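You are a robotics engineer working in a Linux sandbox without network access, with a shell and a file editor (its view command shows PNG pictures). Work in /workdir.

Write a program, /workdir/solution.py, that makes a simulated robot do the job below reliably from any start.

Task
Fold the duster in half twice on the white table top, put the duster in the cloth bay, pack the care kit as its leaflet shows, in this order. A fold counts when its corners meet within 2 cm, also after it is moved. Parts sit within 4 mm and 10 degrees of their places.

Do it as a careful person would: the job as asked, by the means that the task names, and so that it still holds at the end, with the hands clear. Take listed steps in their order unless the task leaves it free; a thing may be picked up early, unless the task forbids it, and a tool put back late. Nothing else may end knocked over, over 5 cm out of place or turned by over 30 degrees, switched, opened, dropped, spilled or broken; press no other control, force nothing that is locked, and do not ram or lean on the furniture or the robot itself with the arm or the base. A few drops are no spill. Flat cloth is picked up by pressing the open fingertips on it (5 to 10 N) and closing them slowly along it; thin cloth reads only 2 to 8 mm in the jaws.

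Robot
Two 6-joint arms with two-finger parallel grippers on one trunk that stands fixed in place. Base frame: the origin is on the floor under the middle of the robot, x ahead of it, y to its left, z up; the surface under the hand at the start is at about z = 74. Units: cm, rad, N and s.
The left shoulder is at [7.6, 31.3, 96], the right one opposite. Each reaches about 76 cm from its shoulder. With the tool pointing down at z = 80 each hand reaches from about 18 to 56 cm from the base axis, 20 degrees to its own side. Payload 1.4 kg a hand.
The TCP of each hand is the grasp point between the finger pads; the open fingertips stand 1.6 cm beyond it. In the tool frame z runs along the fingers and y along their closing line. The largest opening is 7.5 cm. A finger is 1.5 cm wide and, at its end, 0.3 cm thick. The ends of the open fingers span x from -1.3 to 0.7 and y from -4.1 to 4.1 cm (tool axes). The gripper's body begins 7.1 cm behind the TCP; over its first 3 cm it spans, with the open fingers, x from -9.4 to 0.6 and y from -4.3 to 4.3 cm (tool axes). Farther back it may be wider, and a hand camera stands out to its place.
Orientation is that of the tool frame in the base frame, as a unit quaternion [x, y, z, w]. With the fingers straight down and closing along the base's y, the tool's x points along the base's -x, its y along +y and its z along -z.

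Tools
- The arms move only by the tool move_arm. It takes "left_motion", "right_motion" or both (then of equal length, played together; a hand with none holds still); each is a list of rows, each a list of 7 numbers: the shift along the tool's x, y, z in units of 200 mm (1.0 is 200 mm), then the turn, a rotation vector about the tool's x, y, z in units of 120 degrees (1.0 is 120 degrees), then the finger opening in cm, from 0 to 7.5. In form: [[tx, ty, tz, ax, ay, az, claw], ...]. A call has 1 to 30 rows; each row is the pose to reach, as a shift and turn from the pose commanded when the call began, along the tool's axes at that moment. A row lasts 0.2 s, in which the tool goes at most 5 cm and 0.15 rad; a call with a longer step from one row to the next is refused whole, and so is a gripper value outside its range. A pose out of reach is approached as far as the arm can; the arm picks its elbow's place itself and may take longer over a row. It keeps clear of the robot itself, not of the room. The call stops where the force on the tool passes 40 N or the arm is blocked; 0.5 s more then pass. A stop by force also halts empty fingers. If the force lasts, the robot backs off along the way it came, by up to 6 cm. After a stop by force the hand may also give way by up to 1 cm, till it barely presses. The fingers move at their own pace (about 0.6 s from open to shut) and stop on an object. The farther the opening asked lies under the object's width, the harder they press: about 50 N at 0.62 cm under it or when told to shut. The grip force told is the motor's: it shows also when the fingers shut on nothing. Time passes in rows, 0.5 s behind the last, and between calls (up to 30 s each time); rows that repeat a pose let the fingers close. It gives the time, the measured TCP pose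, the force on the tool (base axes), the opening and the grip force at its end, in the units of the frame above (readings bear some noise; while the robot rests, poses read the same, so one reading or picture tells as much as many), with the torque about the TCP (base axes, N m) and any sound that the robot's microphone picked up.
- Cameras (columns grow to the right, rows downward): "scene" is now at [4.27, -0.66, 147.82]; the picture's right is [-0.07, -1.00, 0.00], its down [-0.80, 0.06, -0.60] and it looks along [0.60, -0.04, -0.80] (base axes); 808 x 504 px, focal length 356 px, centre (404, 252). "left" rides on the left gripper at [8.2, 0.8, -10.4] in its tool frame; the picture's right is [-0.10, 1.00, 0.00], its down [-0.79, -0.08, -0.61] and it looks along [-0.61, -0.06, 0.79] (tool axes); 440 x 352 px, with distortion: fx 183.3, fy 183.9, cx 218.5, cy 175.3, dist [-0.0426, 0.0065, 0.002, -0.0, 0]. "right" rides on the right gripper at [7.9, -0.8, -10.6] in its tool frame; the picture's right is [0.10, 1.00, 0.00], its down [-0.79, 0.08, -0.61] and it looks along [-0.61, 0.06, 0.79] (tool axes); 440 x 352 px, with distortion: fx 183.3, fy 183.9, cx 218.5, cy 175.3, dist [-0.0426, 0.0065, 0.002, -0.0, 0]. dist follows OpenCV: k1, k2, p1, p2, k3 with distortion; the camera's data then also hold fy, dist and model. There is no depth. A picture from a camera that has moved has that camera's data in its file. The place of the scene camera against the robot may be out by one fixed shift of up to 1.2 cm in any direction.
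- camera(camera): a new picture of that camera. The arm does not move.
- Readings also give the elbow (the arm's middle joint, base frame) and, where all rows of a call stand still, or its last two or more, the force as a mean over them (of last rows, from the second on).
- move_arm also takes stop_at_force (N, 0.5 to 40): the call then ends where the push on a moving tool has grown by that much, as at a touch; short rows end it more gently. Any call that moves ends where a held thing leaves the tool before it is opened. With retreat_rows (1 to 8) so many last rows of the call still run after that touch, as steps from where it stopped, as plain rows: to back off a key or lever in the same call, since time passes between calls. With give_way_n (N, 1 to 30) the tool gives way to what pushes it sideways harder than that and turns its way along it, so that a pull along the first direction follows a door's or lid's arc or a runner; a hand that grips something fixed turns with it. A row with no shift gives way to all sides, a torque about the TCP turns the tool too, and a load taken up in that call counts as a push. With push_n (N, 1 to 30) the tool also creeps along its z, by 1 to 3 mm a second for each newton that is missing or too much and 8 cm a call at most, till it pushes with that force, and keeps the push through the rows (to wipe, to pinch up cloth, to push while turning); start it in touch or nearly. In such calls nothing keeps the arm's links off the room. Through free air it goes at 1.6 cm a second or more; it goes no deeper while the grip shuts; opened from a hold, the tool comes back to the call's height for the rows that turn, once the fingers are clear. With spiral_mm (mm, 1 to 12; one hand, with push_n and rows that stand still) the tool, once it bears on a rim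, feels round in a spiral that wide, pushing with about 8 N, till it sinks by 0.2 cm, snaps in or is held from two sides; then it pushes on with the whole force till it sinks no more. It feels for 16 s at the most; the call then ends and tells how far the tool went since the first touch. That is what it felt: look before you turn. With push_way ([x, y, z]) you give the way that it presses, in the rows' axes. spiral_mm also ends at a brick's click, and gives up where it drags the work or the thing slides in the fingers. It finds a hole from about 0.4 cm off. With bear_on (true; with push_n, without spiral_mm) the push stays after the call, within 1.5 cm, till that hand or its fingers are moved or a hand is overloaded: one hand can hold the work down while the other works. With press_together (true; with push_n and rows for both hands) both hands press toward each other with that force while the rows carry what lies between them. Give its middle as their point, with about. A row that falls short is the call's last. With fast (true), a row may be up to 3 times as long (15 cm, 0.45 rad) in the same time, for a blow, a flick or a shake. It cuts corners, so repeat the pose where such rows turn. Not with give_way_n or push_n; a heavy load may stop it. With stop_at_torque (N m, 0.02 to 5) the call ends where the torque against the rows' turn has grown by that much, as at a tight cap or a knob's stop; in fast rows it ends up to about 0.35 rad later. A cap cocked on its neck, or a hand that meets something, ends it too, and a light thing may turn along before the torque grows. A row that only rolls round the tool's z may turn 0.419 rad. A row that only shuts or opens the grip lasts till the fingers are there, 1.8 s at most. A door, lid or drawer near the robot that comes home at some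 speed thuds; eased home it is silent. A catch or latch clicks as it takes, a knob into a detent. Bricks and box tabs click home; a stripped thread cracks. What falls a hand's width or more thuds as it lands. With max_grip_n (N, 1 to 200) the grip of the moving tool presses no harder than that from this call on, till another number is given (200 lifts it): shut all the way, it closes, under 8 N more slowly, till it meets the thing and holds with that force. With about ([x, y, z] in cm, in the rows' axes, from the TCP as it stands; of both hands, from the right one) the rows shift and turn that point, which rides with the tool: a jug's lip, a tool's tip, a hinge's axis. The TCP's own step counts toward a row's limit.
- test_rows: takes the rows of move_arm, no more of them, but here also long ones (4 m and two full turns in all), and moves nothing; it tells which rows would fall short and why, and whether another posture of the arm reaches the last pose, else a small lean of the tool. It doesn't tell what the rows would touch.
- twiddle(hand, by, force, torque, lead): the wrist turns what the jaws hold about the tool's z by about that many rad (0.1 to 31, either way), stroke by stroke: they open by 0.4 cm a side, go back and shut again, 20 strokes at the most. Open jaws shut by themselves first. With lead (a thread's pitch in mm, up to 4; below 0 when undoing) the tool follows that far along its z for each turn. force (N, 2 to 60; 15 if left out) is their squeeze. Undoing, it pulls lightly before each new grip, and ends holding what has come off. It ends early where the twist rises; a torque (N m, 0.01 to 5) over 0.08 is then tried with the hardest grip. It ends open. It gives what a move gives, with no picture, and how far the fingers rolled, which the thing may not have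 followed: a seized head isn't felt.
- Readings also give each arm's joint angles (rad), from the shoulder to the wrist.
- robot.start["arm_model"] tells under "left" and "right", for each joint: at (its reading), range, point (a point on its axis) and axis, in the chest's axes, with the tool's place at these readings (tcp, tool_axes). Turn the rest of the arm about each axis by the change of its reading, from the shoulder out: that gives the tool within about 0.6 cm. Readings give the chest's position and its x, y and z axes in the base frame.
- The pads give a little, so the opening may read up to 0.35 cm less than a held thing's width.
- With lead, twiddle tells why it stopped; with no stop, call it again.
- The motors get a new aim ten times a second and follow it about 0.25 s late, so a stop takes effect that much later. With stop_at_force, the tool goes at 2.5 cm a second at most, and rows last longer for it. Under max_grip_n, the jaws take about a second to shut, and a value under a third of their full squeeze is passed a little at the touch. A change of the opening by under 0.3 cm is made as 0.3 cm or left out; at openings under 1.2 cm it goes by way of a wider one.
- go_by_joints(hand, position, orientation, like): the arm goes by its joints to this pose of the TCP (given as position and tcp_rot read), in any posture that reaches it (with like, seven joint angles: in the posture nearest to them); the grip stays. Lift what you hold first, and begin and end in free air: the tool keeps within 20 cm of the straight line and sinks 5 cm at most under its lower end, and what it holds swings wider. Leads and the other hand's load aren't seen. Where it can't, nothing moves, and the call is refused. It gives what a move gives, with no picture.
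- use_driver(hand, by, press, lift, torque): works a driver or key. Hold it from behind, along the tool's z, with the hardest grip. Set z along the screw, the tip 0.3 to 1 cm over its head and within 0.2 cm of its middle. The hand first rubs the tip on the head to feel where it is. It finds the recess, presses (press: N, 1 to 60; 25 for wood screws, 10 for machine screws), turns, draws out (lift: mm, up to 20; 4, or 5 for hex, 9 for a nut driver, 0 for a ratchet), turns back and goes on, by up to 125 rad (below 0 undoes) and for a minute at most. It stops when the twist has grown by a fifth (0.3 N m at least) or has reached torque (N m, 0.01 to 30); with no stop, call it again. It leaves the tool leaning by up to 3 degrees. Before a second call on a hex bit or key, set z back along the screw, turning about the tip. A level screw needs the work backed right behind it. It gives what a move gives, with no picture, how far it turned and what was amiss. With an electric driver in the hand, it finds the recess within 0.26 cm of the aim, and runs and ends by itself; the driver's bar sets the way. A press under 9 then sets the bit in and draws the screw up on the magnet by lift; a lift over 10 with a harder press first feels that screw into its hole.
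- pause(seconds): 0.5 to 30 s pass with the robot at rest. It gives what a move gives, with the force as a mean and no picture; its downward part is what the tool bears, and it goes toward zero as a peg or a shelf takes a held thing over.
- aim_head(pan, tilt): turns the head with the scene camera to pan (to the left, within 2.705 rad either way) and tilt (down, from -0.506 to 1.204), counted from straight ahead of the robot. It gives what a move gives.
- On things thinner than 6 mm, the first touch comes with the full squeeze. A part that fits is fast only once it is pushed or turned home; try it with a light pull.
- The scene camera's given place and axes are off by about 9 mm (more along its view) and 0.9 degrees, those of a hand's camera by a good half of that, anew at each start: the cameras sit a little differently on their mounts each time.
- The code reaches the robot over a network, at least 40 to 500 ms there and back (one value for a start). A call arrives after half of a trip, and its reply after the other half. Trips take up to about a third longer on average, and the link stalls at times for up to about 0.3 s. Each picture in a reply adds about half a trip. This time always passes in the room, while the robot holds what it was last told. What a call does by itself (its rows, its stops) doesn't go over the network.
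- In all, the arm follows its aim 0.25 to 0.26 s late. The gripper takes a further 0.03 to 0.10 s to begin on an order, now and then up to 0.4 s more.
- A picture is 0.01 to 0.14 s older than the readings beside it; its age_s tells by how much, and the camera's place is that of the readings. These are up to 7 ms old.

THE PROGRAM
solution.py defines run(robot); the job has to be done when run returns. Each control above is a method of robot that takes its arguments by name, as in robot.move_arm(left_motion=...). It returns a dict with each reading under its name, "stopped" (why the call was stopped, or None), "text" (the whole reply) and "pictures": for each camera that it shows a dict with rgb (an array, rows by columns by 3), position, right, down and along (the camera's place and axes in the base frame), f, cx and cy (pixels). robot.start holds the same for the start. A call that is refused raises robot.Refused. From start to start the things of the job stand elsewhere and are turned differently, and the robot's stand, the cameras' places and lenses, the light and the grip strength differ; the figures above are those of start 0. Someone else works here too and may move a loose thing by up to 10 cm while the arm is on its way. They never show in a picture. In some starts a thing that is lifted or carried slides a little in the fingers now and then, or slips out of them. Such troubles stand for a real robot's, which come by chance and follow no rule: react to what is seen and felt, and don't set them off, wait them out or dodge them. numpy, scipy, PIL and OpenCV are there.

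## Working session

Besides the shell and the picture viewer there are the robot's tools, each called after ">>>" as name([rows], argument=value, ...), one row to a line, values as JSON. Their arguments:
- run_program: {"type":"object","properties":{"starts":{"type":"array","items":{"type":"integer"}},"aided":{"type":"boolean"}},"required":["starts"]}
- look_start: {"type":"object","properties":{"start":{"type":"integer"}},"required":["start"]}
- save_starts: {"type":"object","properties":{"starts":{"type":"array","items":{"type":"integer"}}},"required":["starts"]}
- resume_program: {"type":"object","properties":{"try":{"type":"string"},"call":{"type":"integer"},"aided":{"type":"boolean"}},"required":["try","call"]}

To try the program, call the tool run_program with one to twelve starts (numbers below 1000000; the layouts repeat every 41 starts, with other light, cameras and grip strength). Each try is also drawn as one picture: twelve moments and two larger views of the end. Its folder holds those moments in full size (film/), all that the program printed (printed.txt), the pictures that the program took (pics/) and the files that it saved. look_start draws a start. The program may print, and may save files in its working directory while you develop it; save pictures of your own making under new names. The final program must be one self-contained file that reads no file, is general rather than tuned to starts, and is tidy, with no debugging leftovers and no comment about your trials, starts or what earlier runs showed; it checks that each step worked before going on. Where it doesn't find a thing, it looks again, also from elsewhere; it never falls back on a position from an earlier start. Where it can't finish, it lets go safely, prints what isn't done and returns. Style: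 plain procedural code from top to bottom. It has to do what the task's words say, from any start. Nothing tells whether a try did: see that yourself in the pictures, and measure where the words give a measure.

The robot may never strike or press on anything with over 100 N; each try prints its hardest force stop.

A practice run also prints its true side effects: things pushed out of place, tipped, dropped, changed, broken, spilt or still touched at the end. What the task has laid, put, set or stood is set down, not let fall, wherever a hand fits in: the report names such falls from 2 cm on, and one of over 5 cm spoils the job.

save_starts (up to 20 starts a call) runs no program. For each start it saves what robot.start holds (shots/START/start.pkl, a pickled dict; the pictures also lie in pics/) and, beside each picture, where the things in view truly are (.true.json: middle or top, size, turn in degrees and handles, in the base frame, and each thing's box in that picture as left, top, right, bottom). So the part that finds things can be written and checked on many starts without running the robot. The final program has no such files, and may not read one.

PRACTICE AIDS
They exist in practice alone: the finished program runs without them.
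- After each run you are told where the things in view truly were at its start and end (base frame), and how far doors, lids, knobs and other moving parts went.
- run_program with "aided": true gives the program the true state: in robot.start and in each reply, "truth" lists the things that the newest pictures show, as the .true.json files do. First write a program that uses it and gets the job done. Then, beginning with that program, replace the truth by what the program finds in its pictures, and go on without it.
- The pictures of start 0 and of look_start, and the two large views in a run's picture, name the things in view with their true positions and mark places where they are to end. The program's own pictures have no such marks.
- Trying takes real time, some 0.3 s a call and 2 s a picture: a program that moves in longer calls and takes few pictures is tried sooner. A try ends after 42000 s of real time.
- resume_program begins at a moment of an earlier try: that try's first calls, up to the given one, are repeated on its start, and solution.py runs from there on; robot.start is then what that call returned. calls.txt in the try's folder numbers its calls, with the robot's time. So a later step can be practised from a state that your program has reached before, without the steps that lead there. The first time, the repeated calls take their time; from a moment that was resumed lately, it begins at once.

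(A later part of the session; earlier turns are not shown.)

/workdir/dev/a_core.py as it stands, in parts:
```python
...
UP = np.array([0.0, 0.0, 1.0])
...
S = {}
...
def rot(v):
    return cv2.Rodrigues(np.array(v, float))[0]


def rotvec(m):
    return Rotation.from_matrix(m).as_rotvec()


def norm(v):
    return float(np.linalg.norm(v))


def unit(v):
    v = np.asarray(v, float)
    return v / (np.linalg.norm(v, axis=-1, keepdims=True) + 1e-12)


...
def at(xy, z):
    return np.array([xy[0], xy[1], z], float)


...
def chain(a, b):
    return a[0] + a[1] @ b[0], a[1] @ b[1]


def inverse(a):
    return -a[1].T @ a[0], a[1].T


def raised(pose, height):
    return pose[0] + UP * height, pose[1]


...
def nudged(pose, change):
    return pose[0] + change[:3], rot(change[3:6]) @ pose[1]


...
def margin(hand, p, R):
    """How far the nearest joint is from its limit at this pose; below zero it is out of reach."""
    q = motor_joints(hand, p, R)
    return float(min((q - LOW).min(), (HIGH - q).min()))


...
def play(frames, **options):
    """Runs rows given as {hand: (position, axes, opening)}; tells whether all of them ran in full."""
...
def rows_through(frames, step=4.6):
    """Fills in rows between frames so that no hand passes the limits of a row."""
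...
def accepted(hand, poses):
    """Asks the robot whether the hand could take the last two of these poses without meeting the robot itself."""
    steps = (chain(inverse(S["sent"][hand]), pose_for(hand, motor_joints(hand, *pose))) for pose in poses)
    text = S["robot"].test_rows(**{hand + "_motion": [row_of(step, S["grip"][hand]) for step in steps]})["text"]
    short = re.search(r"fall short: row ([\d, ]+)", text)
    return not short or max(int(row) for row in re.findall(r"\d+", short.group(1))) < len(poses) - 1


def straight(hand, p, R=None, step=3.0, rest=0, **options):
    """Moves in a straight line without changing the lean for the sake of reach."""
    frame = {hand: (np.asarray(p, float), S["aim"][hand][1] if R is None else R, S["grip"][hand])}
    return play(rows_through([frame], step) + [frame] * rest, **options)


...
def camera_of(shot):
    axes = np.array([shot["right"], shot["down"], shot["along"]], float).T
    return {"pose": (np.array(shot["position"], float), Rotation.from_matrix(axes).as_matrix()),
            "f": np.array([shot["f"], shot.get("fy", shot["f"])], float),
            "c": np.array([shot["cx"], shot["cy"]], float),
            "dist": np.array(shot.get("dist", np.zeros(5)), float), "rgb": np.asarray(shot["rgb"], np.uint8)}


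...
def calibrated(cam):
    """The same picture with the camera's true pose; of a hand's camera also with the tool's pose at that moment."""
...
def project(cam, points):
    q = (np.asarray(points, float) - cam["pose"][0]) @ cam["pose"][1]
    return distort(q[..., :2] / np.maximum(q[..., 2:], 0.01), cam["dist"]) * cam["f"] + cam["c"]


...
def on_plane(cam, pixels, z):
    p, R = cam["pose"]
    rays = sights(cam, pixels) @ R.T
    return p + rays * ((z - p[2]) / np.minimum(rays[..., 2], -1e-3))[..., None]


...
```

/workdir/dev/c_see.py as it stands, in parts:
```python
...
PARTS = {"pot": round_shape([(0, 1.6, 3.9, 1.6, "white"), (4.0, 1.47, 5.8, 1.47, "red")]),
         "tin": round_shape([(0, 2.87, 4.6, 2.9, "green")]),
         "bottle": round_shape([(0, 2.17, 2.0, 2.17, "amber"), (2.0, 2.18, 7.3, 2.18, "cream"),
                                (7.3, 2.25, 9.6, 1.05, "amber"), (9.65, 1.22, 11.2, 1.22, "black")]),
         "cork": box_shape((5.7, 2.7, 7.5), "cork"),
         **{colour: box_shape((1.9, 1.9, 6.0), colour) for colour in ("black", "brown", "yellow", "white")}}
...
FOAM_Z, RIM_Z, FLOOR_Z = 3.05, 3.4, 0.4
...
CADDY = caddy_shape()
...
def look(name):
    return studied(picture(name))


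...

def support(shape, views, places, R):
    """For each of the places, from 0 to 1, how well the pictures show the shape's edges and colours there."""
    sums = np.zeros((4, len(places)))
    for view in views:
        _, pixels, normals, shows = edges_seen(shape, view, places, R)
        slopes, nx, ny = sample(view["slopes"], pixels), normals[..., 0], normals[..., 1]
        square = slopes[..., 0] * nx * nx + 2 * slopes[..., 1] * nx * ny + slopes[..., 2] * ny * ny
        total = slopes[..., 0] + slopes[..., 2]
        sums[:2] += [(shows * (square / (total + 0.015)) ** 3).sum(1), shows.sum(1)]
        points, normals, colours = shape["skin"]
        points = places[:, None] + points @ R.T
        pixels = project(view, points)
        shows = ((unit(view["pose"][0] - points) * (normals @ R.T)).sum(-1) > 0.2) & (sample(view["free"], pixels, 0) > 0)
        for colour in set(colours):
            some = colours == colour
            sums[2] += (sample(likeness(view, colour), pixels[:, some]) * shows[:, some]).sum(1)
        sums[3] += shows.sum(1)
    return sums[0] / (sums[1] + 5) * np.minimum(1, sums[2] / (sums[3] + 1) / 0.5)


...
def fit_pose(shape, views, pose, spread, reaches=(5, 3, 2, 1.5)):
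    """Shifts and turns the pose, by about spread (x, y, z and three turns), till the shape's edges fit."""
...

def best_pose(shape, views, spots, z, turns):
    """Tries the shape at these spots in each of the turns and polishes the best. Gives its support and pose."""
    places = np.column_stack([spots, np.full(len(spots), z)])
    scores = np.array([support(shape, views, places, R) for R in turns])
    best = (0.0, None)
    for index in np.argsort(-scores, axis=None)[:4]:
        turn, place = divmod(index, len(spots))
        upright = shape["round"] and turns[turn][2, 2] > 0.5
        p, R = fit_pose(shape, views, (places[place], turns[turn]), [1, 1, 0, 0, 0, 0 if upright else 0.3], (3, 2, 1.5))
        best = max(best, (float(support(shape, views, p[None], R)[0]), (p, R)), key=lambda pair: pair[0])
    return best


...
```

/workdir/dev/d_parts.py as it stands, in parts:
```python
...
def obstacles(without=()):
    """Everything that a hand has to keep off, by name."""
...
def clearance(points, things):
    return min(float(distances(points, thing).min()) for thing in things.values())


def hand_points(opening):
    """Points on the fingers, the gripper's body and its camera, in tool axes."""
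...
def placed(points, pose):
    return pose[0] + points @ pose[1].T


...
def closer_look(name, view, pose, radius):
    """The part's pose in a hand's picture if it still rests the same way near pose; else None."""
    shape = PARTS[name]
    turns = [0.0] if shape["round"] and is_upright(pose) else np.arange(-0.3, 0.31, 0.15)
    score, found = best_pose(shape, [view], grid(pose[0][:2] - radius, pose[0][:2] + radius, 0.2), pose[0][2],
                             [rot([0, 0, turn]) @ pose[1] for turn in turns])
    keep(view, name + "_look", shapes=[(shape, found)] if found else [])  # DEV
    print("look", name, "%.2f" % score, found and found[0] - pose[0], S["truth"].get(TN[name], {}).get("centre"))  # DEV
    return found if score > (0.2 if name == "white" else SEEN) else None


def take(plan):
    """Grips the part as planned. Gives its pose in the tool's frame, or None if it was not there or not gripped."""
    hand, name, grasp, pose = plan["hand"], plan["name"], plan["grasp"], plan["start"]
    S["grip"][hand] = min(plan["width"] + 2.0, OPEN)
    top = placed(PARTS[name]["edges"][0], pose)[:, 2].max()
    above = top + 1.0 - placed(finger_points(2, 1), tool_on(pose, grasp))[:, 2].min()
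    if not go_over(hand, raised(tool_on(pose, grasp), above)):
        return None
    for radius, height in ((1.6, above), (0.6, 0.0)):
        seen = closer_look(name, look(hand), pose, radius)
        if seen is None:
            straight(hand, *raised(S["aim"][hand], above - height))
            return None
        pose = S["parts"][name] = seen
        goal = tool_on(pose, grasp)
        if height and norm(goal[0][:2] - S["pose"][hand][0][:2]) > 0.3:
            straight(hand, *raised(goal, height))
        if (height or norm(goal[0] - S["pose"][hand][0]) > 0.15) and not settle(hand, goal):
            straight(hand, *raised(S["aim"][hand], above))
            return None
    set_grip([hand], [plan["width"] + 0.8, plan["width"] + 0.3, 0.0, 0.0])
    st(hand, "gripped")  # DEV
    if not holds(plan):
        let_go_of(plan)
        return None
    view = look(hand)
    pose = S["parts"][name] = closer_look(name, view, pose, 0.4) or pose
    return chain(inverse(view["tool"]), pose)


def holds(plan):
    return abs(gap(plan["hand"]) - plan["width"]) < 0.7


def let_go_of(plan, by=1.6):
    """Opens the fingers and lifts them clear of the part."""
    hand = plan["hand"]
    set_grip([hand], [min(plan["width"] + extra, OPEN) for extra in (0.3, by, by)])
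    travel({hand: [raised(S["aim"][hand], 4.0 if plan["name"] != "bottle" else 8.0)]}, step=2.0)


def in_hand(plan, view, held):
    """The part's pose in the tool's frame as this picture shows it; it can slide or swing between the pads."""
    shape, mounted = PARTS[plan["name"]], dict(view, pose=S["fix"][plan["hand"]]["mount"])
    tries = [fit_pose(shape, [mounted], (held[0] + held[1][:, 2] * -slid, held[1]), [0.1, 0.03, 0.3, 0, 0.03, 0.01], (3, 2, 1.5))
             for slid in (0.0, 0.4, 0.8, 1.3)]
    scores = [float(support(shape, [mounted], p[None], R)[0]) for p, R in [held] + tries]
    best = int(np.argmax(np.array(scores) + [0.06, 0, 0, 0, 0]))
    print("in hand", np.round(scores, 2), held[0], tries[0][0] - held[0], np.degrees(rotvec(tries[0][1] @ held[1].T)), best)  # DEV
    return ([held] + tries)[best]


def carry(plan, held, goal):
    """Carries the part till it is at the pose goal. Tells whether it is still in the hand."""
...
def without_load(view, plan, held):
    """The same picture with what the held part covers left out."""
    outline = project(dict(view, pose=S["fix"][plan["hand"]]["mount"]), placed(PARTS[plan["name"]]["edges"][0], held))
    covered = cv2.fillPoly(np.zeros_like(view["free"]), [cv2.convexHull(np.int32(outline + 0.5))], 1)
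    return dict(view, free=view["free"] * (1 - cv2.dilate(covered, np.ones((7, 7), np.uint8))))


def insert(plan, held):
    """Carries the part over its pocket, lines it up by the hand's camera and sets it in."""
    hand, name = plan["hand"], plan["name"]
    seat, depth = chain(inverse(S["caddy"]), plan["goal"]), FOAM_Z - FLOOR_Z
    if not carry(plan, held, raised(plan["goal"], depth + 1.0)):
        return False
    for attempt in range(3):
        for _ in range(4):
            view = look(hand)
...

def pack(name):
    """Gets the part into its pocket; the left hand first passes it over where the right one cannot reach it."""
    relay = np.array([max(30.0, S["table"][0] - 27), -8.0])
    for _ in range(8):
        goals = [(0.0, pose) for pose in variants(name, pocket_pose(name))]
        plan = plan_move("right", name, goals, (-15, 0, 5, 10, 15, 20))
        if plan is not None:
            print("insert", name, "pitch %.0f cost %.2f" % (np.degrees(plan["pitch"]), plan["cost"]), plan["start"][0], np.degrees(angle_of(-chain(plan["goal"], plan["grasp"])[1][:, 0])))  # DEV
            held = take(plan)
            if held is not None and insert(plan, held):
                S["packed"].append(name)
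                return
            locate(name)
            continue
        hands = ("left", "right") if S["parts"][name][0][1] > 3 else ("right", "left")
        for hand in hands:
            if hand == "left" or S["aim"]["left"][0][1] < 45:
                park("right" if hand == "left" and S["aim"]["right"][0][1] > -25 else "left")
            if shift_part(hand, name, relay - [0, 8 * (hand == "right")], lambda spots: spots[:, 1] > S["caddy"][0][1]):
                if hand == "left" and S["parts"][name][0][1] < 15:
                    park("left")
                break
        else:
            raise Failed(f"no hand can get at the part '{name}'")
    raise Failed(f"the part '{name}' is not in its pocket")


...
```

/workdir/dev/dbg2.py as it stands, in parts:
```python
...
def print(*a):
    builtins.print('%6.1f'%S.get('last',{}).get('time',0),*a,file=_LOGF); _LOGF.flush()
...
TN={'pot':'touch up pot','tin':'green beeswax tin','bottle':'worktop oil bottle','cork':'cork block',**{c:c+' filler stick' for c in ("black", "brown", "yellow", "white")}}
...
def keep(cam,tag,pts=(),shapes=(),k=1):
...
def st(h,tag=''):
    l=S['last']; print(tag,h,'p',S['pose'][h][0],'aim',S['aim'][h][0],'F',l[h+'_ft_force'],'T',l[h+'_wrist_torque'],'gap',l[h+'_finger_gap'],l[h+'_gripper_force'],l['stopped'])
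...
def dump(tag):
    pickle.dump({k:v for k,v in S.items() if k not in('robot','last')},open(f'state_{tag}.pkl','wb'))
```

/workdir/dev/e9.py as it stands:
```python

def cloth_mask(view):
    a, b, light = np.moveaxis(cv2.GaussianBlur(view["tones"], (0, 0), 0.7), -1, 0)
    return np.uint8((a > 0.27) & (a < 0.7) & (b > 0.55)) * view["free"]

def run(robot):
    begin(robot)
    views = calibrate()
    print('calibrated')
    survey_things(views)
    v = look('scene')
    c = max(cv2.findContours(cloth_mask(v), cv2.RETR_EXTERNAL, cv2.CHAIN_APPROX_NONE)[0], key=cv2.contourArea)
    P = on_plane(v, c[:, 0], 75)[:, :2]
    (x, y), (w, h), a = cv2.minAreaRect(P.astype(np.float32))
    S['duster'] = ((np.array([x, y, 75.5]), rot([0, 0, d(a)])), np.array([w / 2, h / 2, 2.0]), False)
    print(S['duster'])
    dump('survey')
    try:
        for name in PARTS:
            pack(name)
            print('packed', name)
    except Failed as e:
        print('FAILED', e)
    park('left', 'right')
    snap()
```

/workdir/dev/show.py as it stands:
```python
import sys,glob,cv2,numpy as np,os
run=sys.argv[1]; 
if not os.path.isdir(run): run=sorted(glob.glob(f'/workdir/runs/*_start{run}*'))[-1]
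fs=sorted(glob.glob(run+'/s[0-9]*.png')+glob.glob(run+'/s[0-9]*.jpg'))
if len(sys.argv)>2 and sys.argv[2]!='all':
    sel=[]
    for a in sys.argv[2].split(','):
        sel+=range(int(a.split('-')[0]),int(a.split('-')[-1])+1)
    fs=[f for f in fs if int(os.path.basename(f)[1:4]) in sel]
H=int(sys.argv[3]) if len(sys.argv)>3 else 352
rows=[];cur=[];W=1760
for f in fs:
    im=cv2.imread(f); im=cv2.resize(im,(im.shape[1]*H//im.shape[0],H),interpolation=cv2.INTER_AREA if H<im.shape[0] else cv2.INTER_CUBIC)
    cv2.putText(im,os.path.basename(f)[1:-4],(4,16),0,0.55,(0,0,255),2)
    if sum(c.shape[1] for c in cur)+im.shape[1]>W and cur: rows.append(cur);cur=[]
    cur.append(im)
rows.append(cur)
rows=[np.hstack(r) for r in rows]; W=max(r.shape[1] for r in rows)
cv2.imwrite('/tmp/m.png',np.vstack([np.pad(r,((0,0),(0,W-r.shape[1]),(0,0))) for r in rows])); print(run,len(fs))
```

View /tmp/m.png

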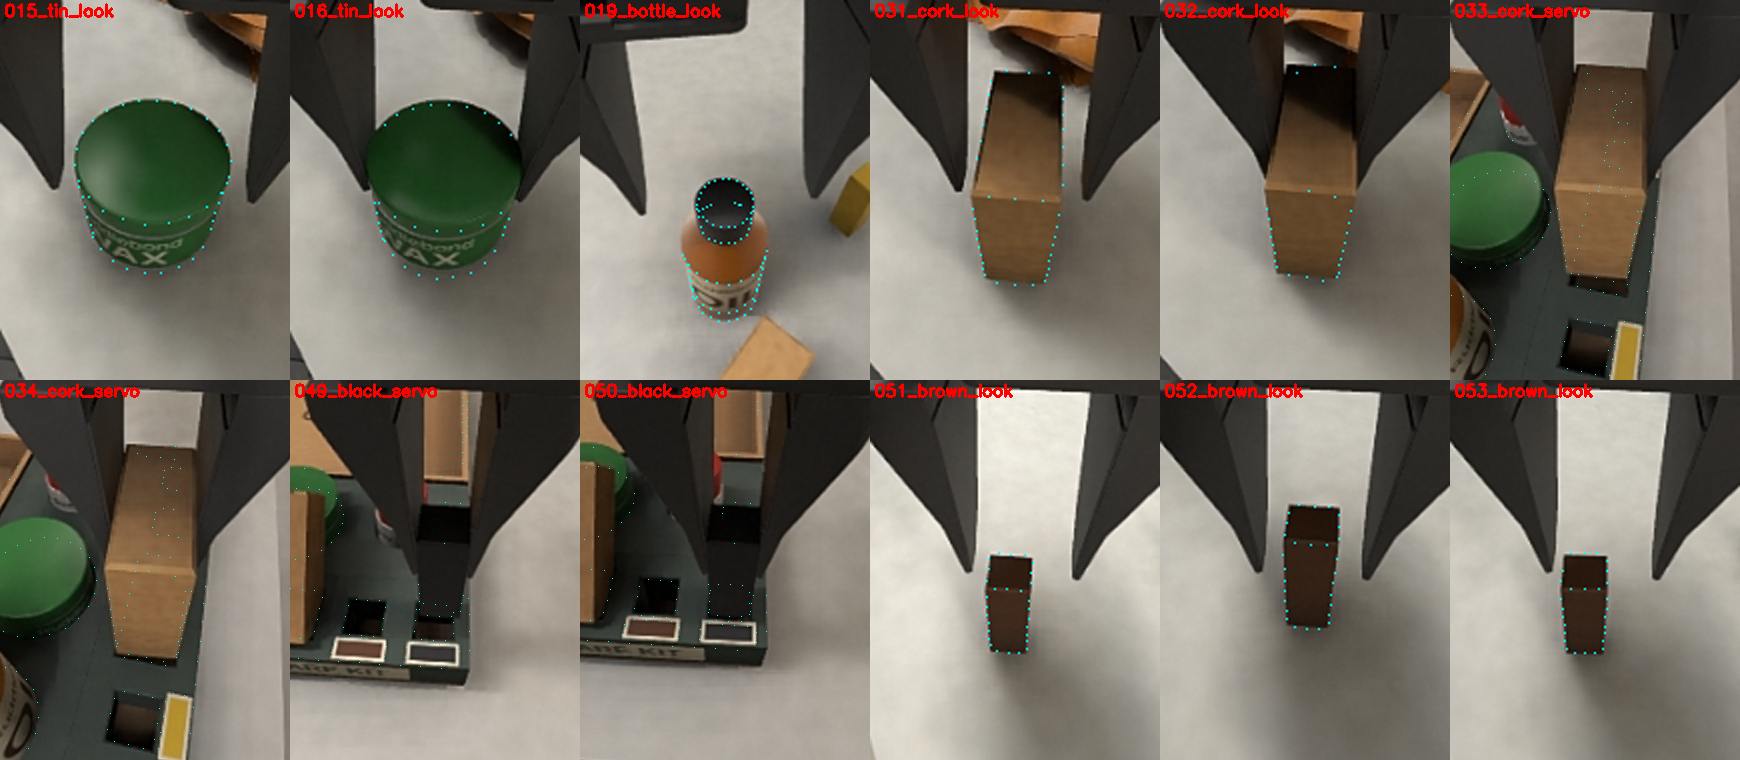

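```bash
cd /workdir/dev; python - <<'E'
s=open('c_see.py').read()
s=s.replace('''def support(shape, views, places, R):
    """For each of the places, from 0 to 1, how well the pictures show the shape's edges and colours there."""''','''def support(shape, views, places, R, shaded=False):
    """For each of the places, from 0 to 1, how well the pictures show the shape's edges and colours there.
    In the shade of a hand, colours count for little."""''')
s=s.replace("return sums[0] / (sums[1] + 5) * np.minimum(1, sums[2] / (sums[3] + 1) / 0.5)","return sums[0] / (sums[1] + 5) * np.minimum(1, 0.75 * shaded + sums[2] / (sums[3] + 1) / 0.5)")
s=s.replace("def best_pose(shape, views, spots, z, turns):","def best_pose(shape, views, spots, z, turns, shaded=False):")
s=s.replace("scores = np.array([support(shape, views, places, R) for R in turns])","scores = np.array([support(shape, views, places, R, shaded) for R in turns])")
s=s.replace("best = max(best, (float(support(shape, views, p[None], R)[0]), (p, R)), key=lambda pair: pair[0])","best = max(best, (float(support(shape, views, p[None], R, shaded)[0]), (p, R)), key=lambda pair: pair[0])")
open('c_see.py','w').write(s)
s=open('d_parts.py').read()
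s=s.replace("[rot([0, 0, turn]) @ pose[1] for turn in turns])","[rot([0, 0, turn]) @ pose[1] for turn in turns], shaded=True)")
s=s.replace('''    view = look(hand)
    pose = S["parts"][name] = closer_look(name, view, pose, 0.4) or pose
    return chain(inverse(view["tool"]), pose)
''','''    view = look(hand)
    return in_hand(plan, view, centred(name, chain(inverse(view["tool"]), pose)))


def centred(name, held):
    """The part's pose in the tool's frame once the pads have centred and squared it."""
    p, R = held
    closing = R[1] * [1, 1, 0] if PARTS[name]["round"] else np.round(R[1])
    return p * [1, 0, 1], rot(np.cross(R @ unit(closing), [0, 1, 0])) @ R
''')
s=s.replace("scores = [float(support(shape, [mounted], p[None], R)[0]) for p, R in [held] + tries]","scores = [float(support(shape, [mounted], p[None], R, shaded=True)[0]) for p, R in [held] + tries]")
s=s.replace("best = int(np.argmax(np.array(scores) + [0.06, 0, 0, 0, 0]))","best = int(np.argmax(np.array(scores) + [0.1, 0.08, 0, 0, 0]))")
old=s[s.index('def insert(plan, held):'):s.index('def pack(name):')]
new='''# The way of a part's lowest corner into the pocket's corner: two shifts, the height over the foam, the share of tilt.
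ENTRY = [(-0.25, -0.25, 0.4, 1), (-0.25, -0.25, 0.0, 1), (-0.25, -0.25, -0.3, 1), (-0.25, -0.25, -0.5, 1),
         (0.0, -0.25, -0.55, 1), (0.3, -0.25, -0.55, 1), (0.6, -0.2, -0.55, 1), (0.45, 0.1, -0.6, 1),
         (0.35, 0.4, -0.6, 1), (0.3, 0.65, -0.65, 1), (0.3, 0.45, -0.8, 0.9), (0.3, 0.3, -1.0, 0.7),
         (0.2, 0.2, -1.2, 0.45), (0.1, 0.1, -1.4, 0.2), (0, 0, -1.6, 0), (0, 0, -1.6, 0)]


def entry_way(name, goal, lean):
    """The part's poses on the way into the pocket: tilted towards lean, its low corner is guided by the walls."""
    size = PARTS[name]["size"]
    corner = at(lean * size[:2] * (0.35 if PARTS[name]["round"] else 0.5), -size[2] / 2)
    tilt = np.cross(UP, at(lean * np.maximum(0.28 / size[:2], 0.05), 0))
    return [chain(goal, (corner + at(lean * [a, b], FOAM_Z - FLOOR_Z + height) - rot(tilt * share) @ corner,
                         rot(tilt * share))) for a, b, height, share in ENTRY]


def leans_for(plan, held):
    """The sides towards which the hand has room to tilt the part, the best first."""
    hand, things, ranked = plan["hand"], obstacles((plan["name"],)), []
    for lean in np.array([(1, 1), (-1, -1), (1, -1), (-1, 1)]):
        way = [chain(pose, inverse(held)) for pose in entry_way(plan["name"], plan["goal"], lean)[::3]]
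        room = min(clearance(placed(hand_points(plan["width"]), pose), things) for pose in way)
        if room > 0.2 and min(margin(hand, *pose) for pose in way) > 0.02 and accepted(hand, way[:4]):
            ranked.append((-min(room, 1.0), len(ranked), lean))
    print("leans", ranked)  # DEV
    return [lean for _, _, lean in sorted(ranked)] or [np.zeros(2)]


def line_up(plan, held, seat, lean):
    """Brings the part to the start of its way in by the hand's camera. Gives the tool's way and the part's hold."""
    hand, name = plan["hand"], plan["name"]
    for _ in range(4):
        view = look(hand)
        held = in_hand(plan, view, held)
        caddy = fit_pose(CADDY, [without_load(view, plan, held)], S["caddy"], [0.5, 0.5, 0.3, 0.005, 0.005, 0.02],
                         (7, 4, 2, 1.5))
        way = [chain(pose, inverse(held)) for pose in entry_way(name, chain(caddy, seat), lean)]
        off = np.append(way[0][0] - view["tool"][0], rotvec(way[0][1] @ view["tool"][1].T))
        keep(view, name + "_servo", shapes=[(CADDY, caddy), (PARTS[name], chain(view["tool"], held))], k=2)  # DEV
        T = S["truth"]  # DEV
        if TN[name] in T and "care kit caddy" in T:  # DEV
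            print("servo", name, off[:3], np.degrees(off[3:]), "caddy", caddy[0] - S["caddy"][0], "err", np.array(T[TN[name]]["centre"]) - T["care kit caddy"]["centre"] + [0, 0, 1.7] - chain(view["tool"], held)[0] + caddy[0], T["care kit caddy"]["centre"])  # DEV
        if norm(off[:3] * [1, 1, 0.5]) < 0.18 and norm(off[3:]) < 0.025:
            break
        straight(hand, *nudged(S["aim"][hand], off))
    return way, held


def insert(plan, held):
    """Carries the part over its pocket and sets it in. Tells whether it is in; if not, it may still be held."""
    hand, name = plan["hand"], plan["name"]
    seat, depth = chain(inverse(S["caddy"]), plan["goal"]), FOAM_Z - FLOOR_Z
    if not carry(plan, held, raised(plan["goal"], depth + 1.6)):
        return False
    for lean in (leans_for(plan, held) * 6)[:6]:
        way, held = line_up(plan, held, seat, lean)
        lag = 0.5 * (S["aim"][hand][0] - S["pose"][hand][0])
        play(rows_through([{hand: (p + lag, R, 0.0)} for p, R in way[1:]]))
        above = S["pose"][hand][0][2] - way[-1][0][2]
        st(hand, "entered %s %.2f" % (lean, above))  # DEV
        if holds(plan) and above < 0.8:
            straight(hand, *raised(S["aim"][hand], -depth - ENTRY[-1][2] - 0.45), step=0.5, rest=1)
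            above = S["pose"][hand][0][2] - way[-1][0][2] + depth + ENTRY[-1][2]
            st(hand, "home %.2f" % above)  # DEV
            if above < 0.8:
                S["parts"][name] = chain(S["caddy"], seat)
                let_go_of(plan, 0.9)
                return True
        if not holds(plan):
            break
        straight(hand, *raised(way[-1], 3.2))
    return False


'''
s=s.replace(old,new)
open('d_parts.py','w').write(s)
E
cat a_core.py b_cal.py c_see.py d_parts.py dbg2.py e9.py > ../solution.py
```

```text
(no output)
```

>>> run_program(starts=[0,22,3,18], aided=true)

```text
start 0: the program ran to its end; ended at 498 s after 342 calls; force stops 0; side effects: none; picture: runs/020_start0/film.png
truly, at the start (base frame, cm): duster middle [44.5, -1.4, 76.1], its own corners [[39.5, -3.5, 74.1], [48.4, -9.6, 74.1], [40.3, -5.3, 78.1], [39.2, 10.0, 74.1]], 23% lying open; white table top top [56.0, -2.0, 74.0], turned -90.0 degrees; cloth bay top [49.5, -34.5, 74.4], turned -90.0 degrees; worktop oil bottle middle [46.2, 33.6, 79.6], turned 90.0 degrees; green beeswax tin middle [58.2, 34.9, 76.3], turned -35.0 degrees; touch up pot middle [26.5, 37.8, 76.9], turned 155.0 degrees; cork block middle [39.4, 33.2, 77.7], turned 136.0 degrees; brown filler stick middle [29.1, 11.7, 77.0], turned -33.0 degrees; white filler stick middle [59.6, 14.7, 77.0], turned 73.0 degrees; black filler stick middle [40.8, 16.8, 77.0], turned -26.0 degrees; yellow filler stick middle [50.0, 24.0, 77.0], turned 122.0 degrees; care kit caddy middle [43.1, -34.5, 75.7], turned -90.0 degrees; folded shorts middle [41.0, 78.8, 76.4], turned -89.0 degrees; folded shorts middle [40.4, 78.0, 74.8], turned -91.0 degrees
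truly, at the end (base frame, cm): duster middle [44.5, -1.3, 76.0], its own corners [[39.5, -3.5, 74.1], [48.4, -9.6, 74.1], [40.3, -5.3, 78.1], [39.3, 10.0, 74.1]], 23% lying open; white table top top [56.0, -2.0, 74.0], turned -90.0 degrees; cloth bay top [49.5, -34.5, 74.4], turned -90.0 degrees; worktop oil bottle middle [34.5, -27.7, 80.0], turned -60.0 degrees; green beeswax tin middle [34.5, -34.4, 76.7], turned -110.0 degrees; touch up pot middle [34.4, -41.3, 77.3], turned 20.0 degrees; cork block middle [28.2, -34.5, 78.1], turned -90.0 degrees; brown filler stick middle [28.3, -39.9, 77.4], turned -179.0 degrees; white filler stick middle [28.3, -25.4, 77.4], turned 91.0 degrees; black filler stick middle [28.2, -43.7, 77.4], turned -90.0 degrees; yellow filler stick middle [28.3, -29.0, 77.4], turned 90.0 degrees; care kit caddy middle [43.2, -34.5, 75.7], turned -90.0 degrees; folded shorts middle [41.0, 78.8, 76.4], turned -89.0 degrees; folded shorts middle [40.4, 78.0, 74.8], turned -91.0 degrees

start 22: the program ran to its end; ended at 468 s after 320 calls; force stops 0; side effects: none; picture: runs/020_start22/film.png
truly, at the start (base frame, cm): duster middle [48.8, -9.8, 76.4], its own corners [[44.4, -7.8, 74.9], [46.9, -21.5, 75.1], [45.6, -10.7, 80.6], [50.1, 3.1, 76.5]], 22% lying open; white table top top [56.0, -7.0, 74.0], turned -90.0 degrees; cloth bay top [49.5, -39.5, 74.4], turned -90.0 degrees; worktop oil bottle middle [30.3, 25.2, 79.6], turned 85.0 degrees; green beeswax tin middle [41.5, 39.2, 76.3], turned 171.0 degrees; touch up pot middle [37.7, 5.1, 76.9], turned -25.0 degrees; cork block middle [55.1, 32.4, 77.7], turned 25.0 degrees; brown filler stick middle [34.9, 37.5, 77.0], turned -121.0 degrees; white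 filler stick middle [62.1, 17.8, 77.0], turned -123.0 degrees; black filler stick middle [48.6, 20.5, 77.0], turned -83.0 degrees; yellow filler stick middle [29.5, 10.2, 77.0], turned -44.0 degrees; care kit caddy middle [43.1, -39.5, 75.7], turned -90.0 degrees; folded shorts middle [41.0, 73.8, 76.4], turned -89.0 degrees; folded shorts middle [40.4, 72.9, 74.8], turned -91.0 degrees
truly, at the end (base frame, cm): duster middle [48.8, -9.8, 76.4], its own corners [[44.4, -7.8, 74.9], [46.9, -21.5, 75.1], [45.6, -10.7, 80.6], [50.1, 3.1, 76.5]], 22% lying open; white table top top [56.0, -7.0, 74.0], turned -90.0 degrees; cloth bay top [49.5, -39.5, 74.4], turned -90.0 degrees; worktop oil bottle middle [34.5, -32.8, 80.0], turned -36.0 degrees; green beeswax tin middle [34.6, -39.4, 76.7], turned 51.0 degrees; touch up pot middle [34.5, -46.2, 77.3], turned -112.0 degrees; cork block middle [28.2, -39.5, 78.1], turned -90.0 degrees; brown filler stick middle [28.3, -45.0, 77.4], turned 0.0 degrees; white filler stick middle [28.2, -30.3, 77.4], turned 180.0 degrees; black filler stick middle [28.2, -48.7, 77.4], turned -180.0 degrees; yellow filler stick middle [28.3, -34.0, 77.4], turned -180.0 degrees; care kit caddy middle [43.2, -39.5, 75.7], turned -90.0 degrees; folded shorts middle [41.0, 73.8, 76.4], turned -89.0 degrees; folded shorts middle [40.4, 72.9, 74.8], turned -91.0 degrees

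start 3: the program ran to its end; ended at 184 s after 272 calls; force stops 0; side effects: none; picture: runs/020_start3/film.png
truly, at the start (base frame, cm): duster middle [41.4, -12.6, 76.3], its own corners [[35.3, -12.5, 74.1], [38.0, -22.5, 74.1], [36.0, -12.8, 78.3], [43.4, -1.0, 74.1]], 23% lying open; white table top top [51.0, -12.0, 74.0], turned -90.0 degrees; cloth bay top [44.5, -44.5, 74.4], turned -90.0 degrees; worktop oil bottle middle [43.5, 22.1, 79.6], turned 58.0 degrees; green beeswax tin middle [58.4, 14.6, 76.3], turned -46.0 degrees; touch up pot middle [21.3, 33.6, 76.9], turned 46.0 degrees; cork block middle [27.5, 25.6, 77.7], turned -114.0 degrees; brown filler stick middle [71.5, 26.5, 77.0], turned 82.0 degrees; white filler stick middle [46.7, 13.8, 77.0], turned -99.0 degrees; black filler stick middle [62.8, 26.2, 77.0], turned 148.0 degrees; yellow filler stick middle [29.0, 3.0, 77.0], turned -102.0 degrees; folded shorts middle [36.0, 68.8, 76.4], turned -89.0 degrees; folded shorts middle [35.4, 67.9, 74.8], turned -91.0 degrees; care kit caddy middle [38.1, -44.5, 75.7], turned -90.0 degrees
truly, at the end (base frame, cm): duster middle [41.4, -12.6, 76.3], its own corners [[35.3, -12.5, 74.1], [38.0, -22.5, 74.1], [36.0, -12.8, 78.3], [43.4, -1.0, 74.1]], 23% lying open; white table top top [51.0, -12.0, 74.0], turned -90.0 degrees; cloth bay top [44.5, -44.5, 74.4], turned -90.0 degrees; worktop oil bottle middle [43.5, 22.1, 79.6], turned 58.0 degrees; green beeswax tin middle [58.4, 14.6, 76.3], turned -46.0 degrees; touch up pot middle [21.3, 33.6, 76.9], turned 46.0 degrees; cork block middle [27.5, 25.6, 77.7], turned -114.0 degrees; brown filler stick middle [71.5, 26.5, 77.0], turned 82.0 degrees; white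 filler stick middle [46.7, 13.8, 77.0], turned -99.0 degrees; black filler stick middle [62.8, 26.2, 77.0], turned 148.0 degrees; yellow filler stick middle [29.0, 3.0, 77.0], turned -102.0 degrees; care kit caddy middle [38.1, -44.5, 75.7], turned -90.0 degrees; folded shorts middle [36.0, 68.8, 76.4], turned -89.0 degrees; folded shorts middle [35.4, 67.9, 74.8], turned -91.0 degrees

start 18: the program ran to its end; ended at 481 s after 359 calls; force stops 0; side effects: none; picture: runs/020_start18/film.png
truly, at the start (base frame, cm): duster middle [52.9, -1.7, 75.9], its own corners [[47.8, -1.3, 74.1], [49.8, -13.3, 74.1], [47.7, -2.7, 77.8], [57.2, 10.9, 74.1]], 24% lying open; white table top top [66.0, -2.0, 74.0], turned -90.0 degrees; cloth bay top [59.5, -34.5, 74.4], turned -90.0 degrees; worktop oil bottle middle [62.3, 35.2, 79.6], turned -18.0 degrees; green beeswax tin middle [54.7, 47.6, 76.3], turned 117.0 degrees; touch up pot middle [51.6, 31.0, 76.9], turned 11.0 degrees; cork block middle [47.0, 11.4, 77.7], turned 31.0 degrees; brown filler stick middle [35.4, 23.2, 77.0], turned 173.0 degrees; white filler stick middle [41.9, 48.9, 77.0], turned 143.0 degrees; black filler stick middle [41.9, 19.4, 77.0], turned -96.0 degrees; yellow filler stick middle [56.0, 25.9, 77.0], turned 152.0 degrees; care kit caddy middle [53.1, -34.5, 75.7], turned -90.0 degrees
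truly, at the end (base frame, cm): duster middle [52.9, -1.7, 75.9], its own corners [[47.8, -1.3, 74.1], [49.8, -13.3, 74.1], [47.7, -2.7, 77.8], [57.2, 10.9, 74.1]], 24% lying open; white table top top [66.0, -2.0, 74.0], turned -90.0 degrees; cloth bay top [59.5, -34.5, 74.4], turned -90.0 degrees; worktop oil bottle middle [44.4, -27.7, 80.0], turned -152.0 degrees; green beeswax tin middle [44.4, -34.4, 76.7], turned 9.0 degrees; touch up pot middle [44.5, -41.2, 77.3], turned -95.0 degrees; cork block middle [38.2, -34.4, 78.1], turned -90.0 degrees; brown filler stick middle [38.3, -40.0, 77.4], turned 0.0 degrees; white filler stick middle [38.3, -25.4, 77.4], turned 0.0 degrees; black filler stick middle [38.3, -43.7, 77.4], turned 180.0 degrees; yellow filler stick middle [38.3, -29.1, 77.4], turned -180.0 degrees; care kit caddy middle [53.1, -34.5, 75.7], turned -90.0 degrees
```

```bash
cd /workdir; for s in 0 22 18; do grep -E "entered|home|PLAY|search.* [1357] " runs/020_start$s/log.txt | awk '{print substr($0,1,150)}' | sed -E 's/right p.*F/F/; s/T \[.*//' | paste - - ; grep -h servo runs/020_start$s/log.txt | sed -E 's/.*servo ([a-z]+).*err (\[[^]]*\]).*/\1 \2/' | tr '\n' ' '; echo; done; cut -c1-200 runs/020_start3/log.txt | sed -n 15,40p; grep -h "look" runs/020_start{0,22,18}/log.txt | awk '{print $3,$4}' | sort -k2 -n | head -20 | tr '\n' ';'
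```

```text
 105.2 entered [1 1] -0.17 F [1.4, 0.0, -0.2] 	 106.8 home -0.22 F [-0.1, 0.7, 0.8] 
 159.8 entered [1 1] -0.20 F [1.4, -0.1, -2.1] 	 161.4 home -0.08 F [0.8, 0.7, 0.6] 
 213.2 entered [1 1] -0.12 F [1.0, 0.3, -1.5] 	 214.8 home -0.22 F [0.4, 0.1, 0.0] 
 271.5 entered [1 1] 0.04 F [-1.0, 0.0, 0.1] 	 273.1 home -0.15 F [-0.1, 0.1, 2.3] 
 326.3 entered [1 1] 0.02 F [1.0, -0.3, -0.5] 	 328.0 home -0.17 F [1.7, -0.5, 0.4] 
 360.7 entered [1 1] 0.95 F [-0.2, -2.4, 8.8] 	 369.3 entered [ 1 -1] -0.00 F [-1.1, -0.1, 0.7] 
 370.9 home -0.31 F [-0.6, -0.7, 2.0] 	 428.2 entered [1 1] 0.02 F [-0.7, -0.2, -0.1] 
 429.8 home -0.18 F [-0.2, 1.4, -0.1] 	 486.5 entered [1 1] -0.01 F [-1.1, -0.7, -0.2] 
 488.1 home -0.28 F [-0.9, 0.2, -0.6] 	
pot [-0.09  0.05  0.14] pot [-0.13  0.14  0.15] tin [-0.07 -0.01  0.02] tin [-0.13  0.    0.06] bottle [-0.13  0.02  0.15] bottle [-0.14  0.11  0.15] cork [-0.05  0.04  0.17] cork [-0.01  0.09  0.05] black [-0.3  -0.21  0.17] black [-0.26  0.14  0.17] black [-0.22  0.11  0.1 ] brown [-0.1   0.26  0.49] brown [-0.1   0.32  0.53] brown [0.02 0.29 0.49] brown [-0.07  0.37  0.46] brown [-0.01  0.17  0.22] brown [-0.08  0.21  0.29] yellow [-0.07 -0.14  0.19] yellow [-0.04  0.03  0.27] yellow [-0.   -0.09  0.11] yellow [-0.07 -0.13  0.33] white [-0.08 -0.16  0.21] white [-0.15 -0.06  0.37] white [-0.07  0.    0.38] 
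  69.2 search pot 1 0.64 0.64 [32.49 12.99 76.9 ]	  96.8 entered [1 1] -0.16 F [0.7, -0.7, -0.5] 
  98.3 home -0.03 F [-0.1, 0.7, 1.2] 	 147.8 entered [1 1] -0.16 F [2.4, -1.0, -2.2] 
 149.4 home -0.06 F [0.5, -0.1, 2.5] 	 201.1 entered [1 1] -0.26 F [0.9, 0.5, -1.6] 
 202.7 home -0.03 F [0.0, 0.9, 2.3] 	 258.0 entered [1 1] 0.04 F [0.1, -1.7, -0.3] 
 259.6 home -0.01 F [-1.9, 0.5, 5.6] 	 313.1 entered [1 1] -0.01 F [1.5, 0.1, 0.0] 
 314.7 home -0.14 F [-0.4, 0.9, 1.0] 	 371.7 entered [1 1] 0.06 F [2.2, -0.8, -0.2] 
 373.3 home -0.19 F [1.0, 0.2, 1.8] 	 404.9 entered [-1 -1] -0.03 F [-1.3, 1.2, 0.3] 
 406.5 home 0.11 F [-1.0, 1.1, 6.5] 	 459.8 entered [-1  1] 0.03 F [-0.2, -0.1, 0.4] 
 461.4 home 0.00 F [-1.6, 0.8, 6.2] 	
pot [0.01 0.06 0.05] pot [-0.01  0.09  0.1 ] tin [-0.   -0.02  0.01] tin [-0.09  0.05  0.02] bottle [-0.08 -0.02 -0.06] bottle [-0.04  0.05 -0.03] cork [-0.13 -0.03  0.04] cork [-0.1   0.02  0.11] black [-0.21 -0.22  0.03] black [-0.13  0.1  -0.05] black [-0.2  -0.13  0.17] black [-0.08  0.03 -0.03] brown [-0.13  0.17  0.01] brown [-0.11  0.13  0.05] brown [-0.02  0.2   0.15] yellow [-0.09 -0.02 -0.1 ] yellow [-0.04  0.1  -0.06] yellow [-0.1   0.06 -0.01] white [-0.   -0.05 -0.1 ] white [ 0.11 -0.04 -0.16] white [-0.02 -0.07 -0.08] 
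  95.1 entered [1 1] -0.27 F [2.1, -0.7, -0.8] 	  96.6 home -0.14 F [0.5, -0.3, 1.3] 
 112.5    PLAY stopped in row 5 (left hand): the held thing left the tool; the commanded pose is now the measured one []	 115.5 search tin 1 0.83 0.83 [53.51 45.78 76.3 ]
 164.2 entered [1 1] -0.41 F [1.6, -0.6, -1.2] 	 165.7 home -0.14 F [0.0, 0.1, 1.6] 
 219.3 entered [1 1] -0.46 F [2.1, -0.6, -1.3] 	 220.8 home 0.03 F [0.3, -0.1, 2.0] 
 273.2 entered [1 1] -0.30 F [1.0, -1.1, -0.1] 	 274.7 home -0.09 F [-0.2, -0.7, 3.6] 
 323.3 entered [1 1] -0.21 F [0.7, -0.3, -0.9] 	 324.8 home -0.13 F [0.7, -0.2, 1.8] 
 370.4 entered [1 1] -0.05 F [0.4, -0.9, 0.8] 	 371.9 home -0.11 F [-0.2, -0.1, 2.2] 
 425.6 entered [1 1] -0.16 F [-1.9, 1.2, -0.3] 	 427.1 home -0.07 F [-0.7, 1.3, 4.3] 
 473.3 entered [-1  1] 0.04 F [-0.2, -0.3, 0.0] 	 474.8 home 0.09 F [-1.7, 0.7, 4.8] 
pot [0.01 0.03 0.11] pot [-0.02  0.04  0.16] tin [-0.02  0.01  0.07] tin [-0.06  0.03  0.09] bottle [ 0.05 -0.09 -0.07] bottle [ 0.07 -0.01 -0.17] bottle [ 0.03 -0.04 -0.12] bottle [ 0.02 -0.01 -0.16] cork [ 0.02 -0.02 -0.01] cork [-0.    0.03 -0.1 ] cork [-0.01  0.08 -0.02] cork [ 0.05  0.16 -0.1 ] black [-0.14 -0.17  0.09] black [-0.26 -0.11  0.12] black [-0.24 -0.12  0.21] brown [0.03 0.22 0.18] brown [0.05 0.25 0.09] brown [-0.05  0.29  0.08] brown [0.03 0.26 0.07] yellow [ 0.03 -0.05  0.05] yellow [ 0.04 -0.05  0.13] yellow [ 0.02 -0.02  0.21] yellow [ 0.04 -0.05  0.13] white [-0.28 -0.28 -0.02] white [-0.16  0.01  0.12] white [-0.27 -0.01  0.19] 
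  41.4 ((array([ 41.32, -11.26,  75.5 ]), array([[ 0.99, -0.14,  0.  ],
       [ 0.14,  0.99,  0.  ],
       [ 0.  ,  0.  ,  1.  ]])), array([7.14, 9.91, 2.  ]), False)
  51.1 shift left pot pitch 0 cost 1.00 [21.69 33.87 76.9 ] [28.96 -9.31 76.9 ]
  57.8 look pot 0.54 [-0.15  0.2  -0.  ] [21.3, 33.6, 76.9]
  61.0 look pot 0.10 [-0.17  0.01  0.  ] [21.3, 33.6, 76.9]
  65.4 search pot 1 0.80 0.80 [21.62 33.76 76.9 ]
  66.8 shift left pot pitch 0 cost 1.05 [21.62 33.76 76.9 ] [28.96 -9.31 76.9 ]
  74.2 look pot 0.58 [-0.16  0.34 -0.  ] [21.3, 33.6, 76.9]
  77.2 look pot 0.16 [-0.15  0.02 -0.  ] [21.3, 33.6, 76.9]
  82.0 search pot 1 0.80 0.80 [21.63 33.76 76.9 ]
  83.5 shift left pot pitch 0 cost 1.05 [21.63 33.76 76.9 ] [28.96 -9.31 76.9 ]
  90.8 look pot 0.59 [-0.16  0.37 -0.  ] [21.3, 33.6, 76.9]
  93.9 look pot 0.16 [-0.13 -0.05 -0.  ] [21.3, 33.6, 76.9]
  98.7 search pot 1 0.80 0.80 [21.62 33.77 76.9 ]
 100.1 shift left pot pitch 0 cost 1.05 [21.62 33.77 76.9 ] [28.96 -9.31 76.9 ]
 107.5 look pot 0.60 [-0.14  0.38 -0.  ] [21.3, 33.6, 76.9]
 110.6 look pot 0.16 [-0.15 -0.02 -0.  ] [21.3, 33.6, 76.9]
 115.4 search pot 1 0.80 0.80 [21.61 33.76 76.9 ]
 116.8 shift left pot pitch 0 cost 1.05 [21.61 33.76 76.9 ] [28.96 -9.31 76.9 ]
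 124.6 look pot 0.57 [-0.11  0.37 -0.  ] [21.3, 33.6, 76.9]
 127.8 look pot 0.16 [-0.15 -0.   -0.  ] [21.3, 33.6, 76.9]
 132.6 search pot 1 0.80 0.80 [21.62 33.76 76.9 ]
 134.0 shift left pot pitch 0 cost 1.05 [21.62 33.76 76.9 ] [28.96 -9.31 76.9 ]
 141.4 look pot 0.58 [-0.11  0.33 -0.  ] [21.3, 33.6, 76.9]
 144.4 look pot 0.16 [-0.17  0.09 -0.  ] [21.3, 33.6, 76.9]
pot 0.05;white 0.53;white 0.55;pot 0.58;bottle 0.59;pot 0.62;white 0.64;white 0.64;tin 0.65;white 0.65;white 0.65;tin 0.66;white 0.66;white 0.66;bottle 0.67;tin 0.67;white 0.67;bottle 0.70;bottle 0.71;pot 0.71;
```

```bash
cd /workdir; python dev/show.py runs/020_start3 1-2 352; grep -n -B3 -A6 "PLAY" runs/020_start18/log.txt | cut -c1-220
```

```text
runs/020_start3 2
40- 106.1 look tin 0.66 [0.16 0.05 0.  ] [54.7, 47.6, 76.3]
41- 110.1 gripped left p [54.5  47.45 78.38] aim [54.65 47.41 78.33] F [-0.1, -0.4, 1.4] T [0.04, 0.03, -0.01] gap 5.75 52.0 None
42- 110.1 in hand [0.66 0.73 0.5  0.34 0.44] [ 0.02 -0.    2.22] [-0.21  0.02  0.22] [ 0.   -2.18 -0.  ] 1
43: 112.5    PLAY stopped in row 5 (left hand): the held thing left the tool; the commanded pose is now the measured one []
44- 115.5 search tin 1 0.83 0.83 [53.51 45.78 76.3 ]
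45- 117.0 shift left tin pitch 20 cost 0.67 [53.51 45.78 76.3 ] [ 37.9  -11.76  76.3 ]
46- 120.6 look tin 0.74 [0.13 0.15 0.  ] [53.3, 45.9, 76.3]
47- 123.7 look tin 0.67 [0.06 0.23 0.  ] [53.3, 45.9, 76.3]
48- 127.7 gripped left p [53.3  46.06 78.49] aim [53.12 46.01 78.27] F [-1.4, -1.4, -0.1] T [0.01, -0.04, 0.0] gap 5.69 52.3 None
49- 127.7 in hand [0.71 0.73 0.52 0.28 0.39] [ 0.36 -0.    2.22] [-0.05  0.    0.06] [ 0.   -0.77 -0.18] 1
```

View /tmp/m.png

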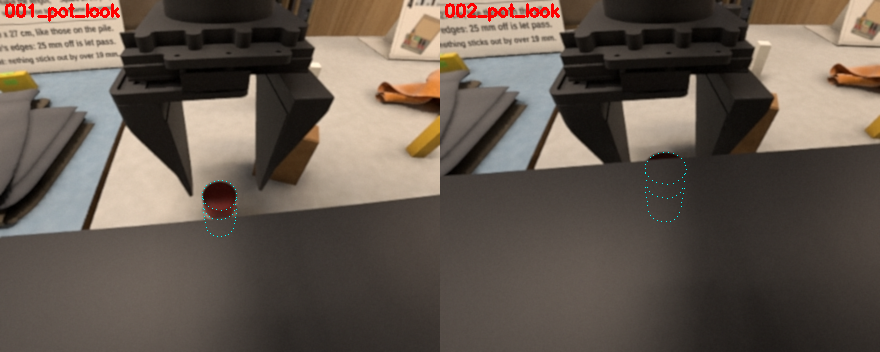

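```bash
cd /workdir/dev; ls ../runs/020_start3/pics | sed -n '17,26p' | tr '\n' ' '; cat > p7.py <<'E'
for f in('a_core','b_cal','c_see','d_parts'): exec(open(f+'.py').read())
import pickle,json,glob
np.set_printoptions(suppress=True,precision=2,linewidth=200)
def load(run,f):
    j=json.load(open(f[:-4]+'.json')); j['rgb']=cv2.imread(f)[:,:,::-1].copy(); name=f.split('_')[-1][:-4]
    return calibrated(dict(camera_of(j),name=name,gap=5.2))
run='../runs/020_start3'; S.update(pickle.load(open(run+'/state_survey.pkl','rb')))
fs=sorted(glob.glob(run+'/pics/*.png')); 
V=[load(run,f) for f in fs[:24]]
for f,v in zip(fs,V): print(f[-14:],v['pose'][0])
ims=[]
for v in V:
    if v['pose'][0][0]<20:
        im=v['rgb'][:,:,::-1].copy()
        for (x,z,c) in((18.5,83,(0,0,255)),(16,83,(0,255,0)),(20,81,(255,0,0))):
            for u in project(v,np.array([[x,y,z] for y in np.arange(-46,46,1.)])): cv2.circle(im,(int(u[0]),int(u[1])),0,c,-1)
        ims.append(cv2.resize(im,(im.shape[1]*352//im.shape[0],352)))
print([i.shape for i in ims])
pickle.dump(V,open('/tmp/V.pkl','wb'))
E
python p7.py
```

```text
016_left.json 016_left.png 017_right.json 017_right.png 020_left.json 020_left.png 021_right.json 021_right.png 025_left.json 025_left.png s/000_left.png [ 17.5   47.74 111.72]
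/000_right.png [ 22.51 -14.28 109.01]
/000_scene.png [  1.94  -0.06 146.93]
/003_scene.png [  2.98   0.7  147.77]
s/006_left.png [ 17.5   37.34 105.34]
/007_right.png [ 25.25  -9.03 102.26]
s/011_left.png [ 28.45  37.59 102.29]
/012_right.png [ 28.93 -18.03 103.86]
s/016_left.png [34.43 30.09 99.82]
/017_right.png [ 33.42 -14.37  98.65]
s/020_left.png [ 22.56  20.56 103.94]
/021_right.png [ 17.04 -27.12 107.31]
s/025_left.png [ 16.78  29.25 106.68]
/026_right.png [ 24.24 -18.72 104.13]
s/029_left.png [33.18 15.88 99.29]
/030_right.png [ 35.33 -28.09  99.47]
s/034_left.png [ 29.61  18.31 104.1 ]
/035_right.png [ 28.91 -35.64 101.34]
s/039_left.png [ 24.22  10.51 101.59]
/040_right.png [ 19.48 -34.79 105.35]
/042_scene.png [  2.98   0.7  147.77]
s/066_left.png [13.23 34.78 93.13]
s/070_left.png [12.9  35.23 89.79]
/074_scene.png [  2.97   0.7  147.77]
[(352, 440, 3), (352, 564, 3), (352, 564, 3), (352, 440, 3), (352, 440, 3), (352, 440, 3), (352, 440, 3), (352, 564, 3), (352, 440, 3), (352, 440, 3), (352, 564, 3)]
```

```bash
cd /workdir/dev; cat >> p7.py <<'E'
def edge(v,cols,lo,hi):
    g=cv2.GaussianBlur(v['rgb'].mean(2),(0,0),1); out=[]
    for c in cols:
        d=np.abs(np.diff(g[lo:hi,c])); out.append((c,lo+np.argmax(d)+.5))
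    return np.array(out)
for i,cols,lo,hi in((21,(30,100,330,400),100,150),(22,(30,100,330,400),160,215),(3,(250,300,400,450,500),380,470)):
    e=edge(V[i],cols,lo,hi)
    for z in (81,82,83,84): print(i,z,on_plane(V[i],e,z)[:,0],on_plane(V[i],e,z)[:,1].round())
cv2.imwrite('/tmp/m.png',V[3]['rgb'][:,:,::-1])
E
python p7.py | tail -12
```

```text
21 81 [16.27 18.87 18.79 18.74] [21. 25. 42. 47.]
21 82 [16.02 18.4  18.34 18.28] [22. 26. 41. 46.]
21 83 [15.77 17.94 17.88 17.83] [23. 27. 41. 45.]
21 84 [15.52 17.47 17.42 17.37] [25. 28. 40. 44.]
22 81 [21.08 21.07 21.03 20.96] [21. 26. 42. 46.]
22 82 [20.15 20.14 20.11 20.04] [22. 27. 41. 45.]
22 83 [19.22 19.21 19.18 19.12] [24. 28. 40. 44.]
22 84 [18.29 18.29 18.26 18.21] [26. 29. 39. 42.]
3 81 [ 8.58 10.18  6.45  9.83 11.78] [ 27.  19.   1.  -7. -16.]
3 82 [ 8.5  10.07  6.4   9.73 11.65] [ 26.  18.   1.  -7. -16.]
3 83 [ 8.42  9.96  6.35  9.63 11.52] [ 26.  18.   1.  -7. -16.]
3 84 [ 8.33  9.85  6.3   9.52 11.39] [ 26.  18.   1.  -7. -16.]
```

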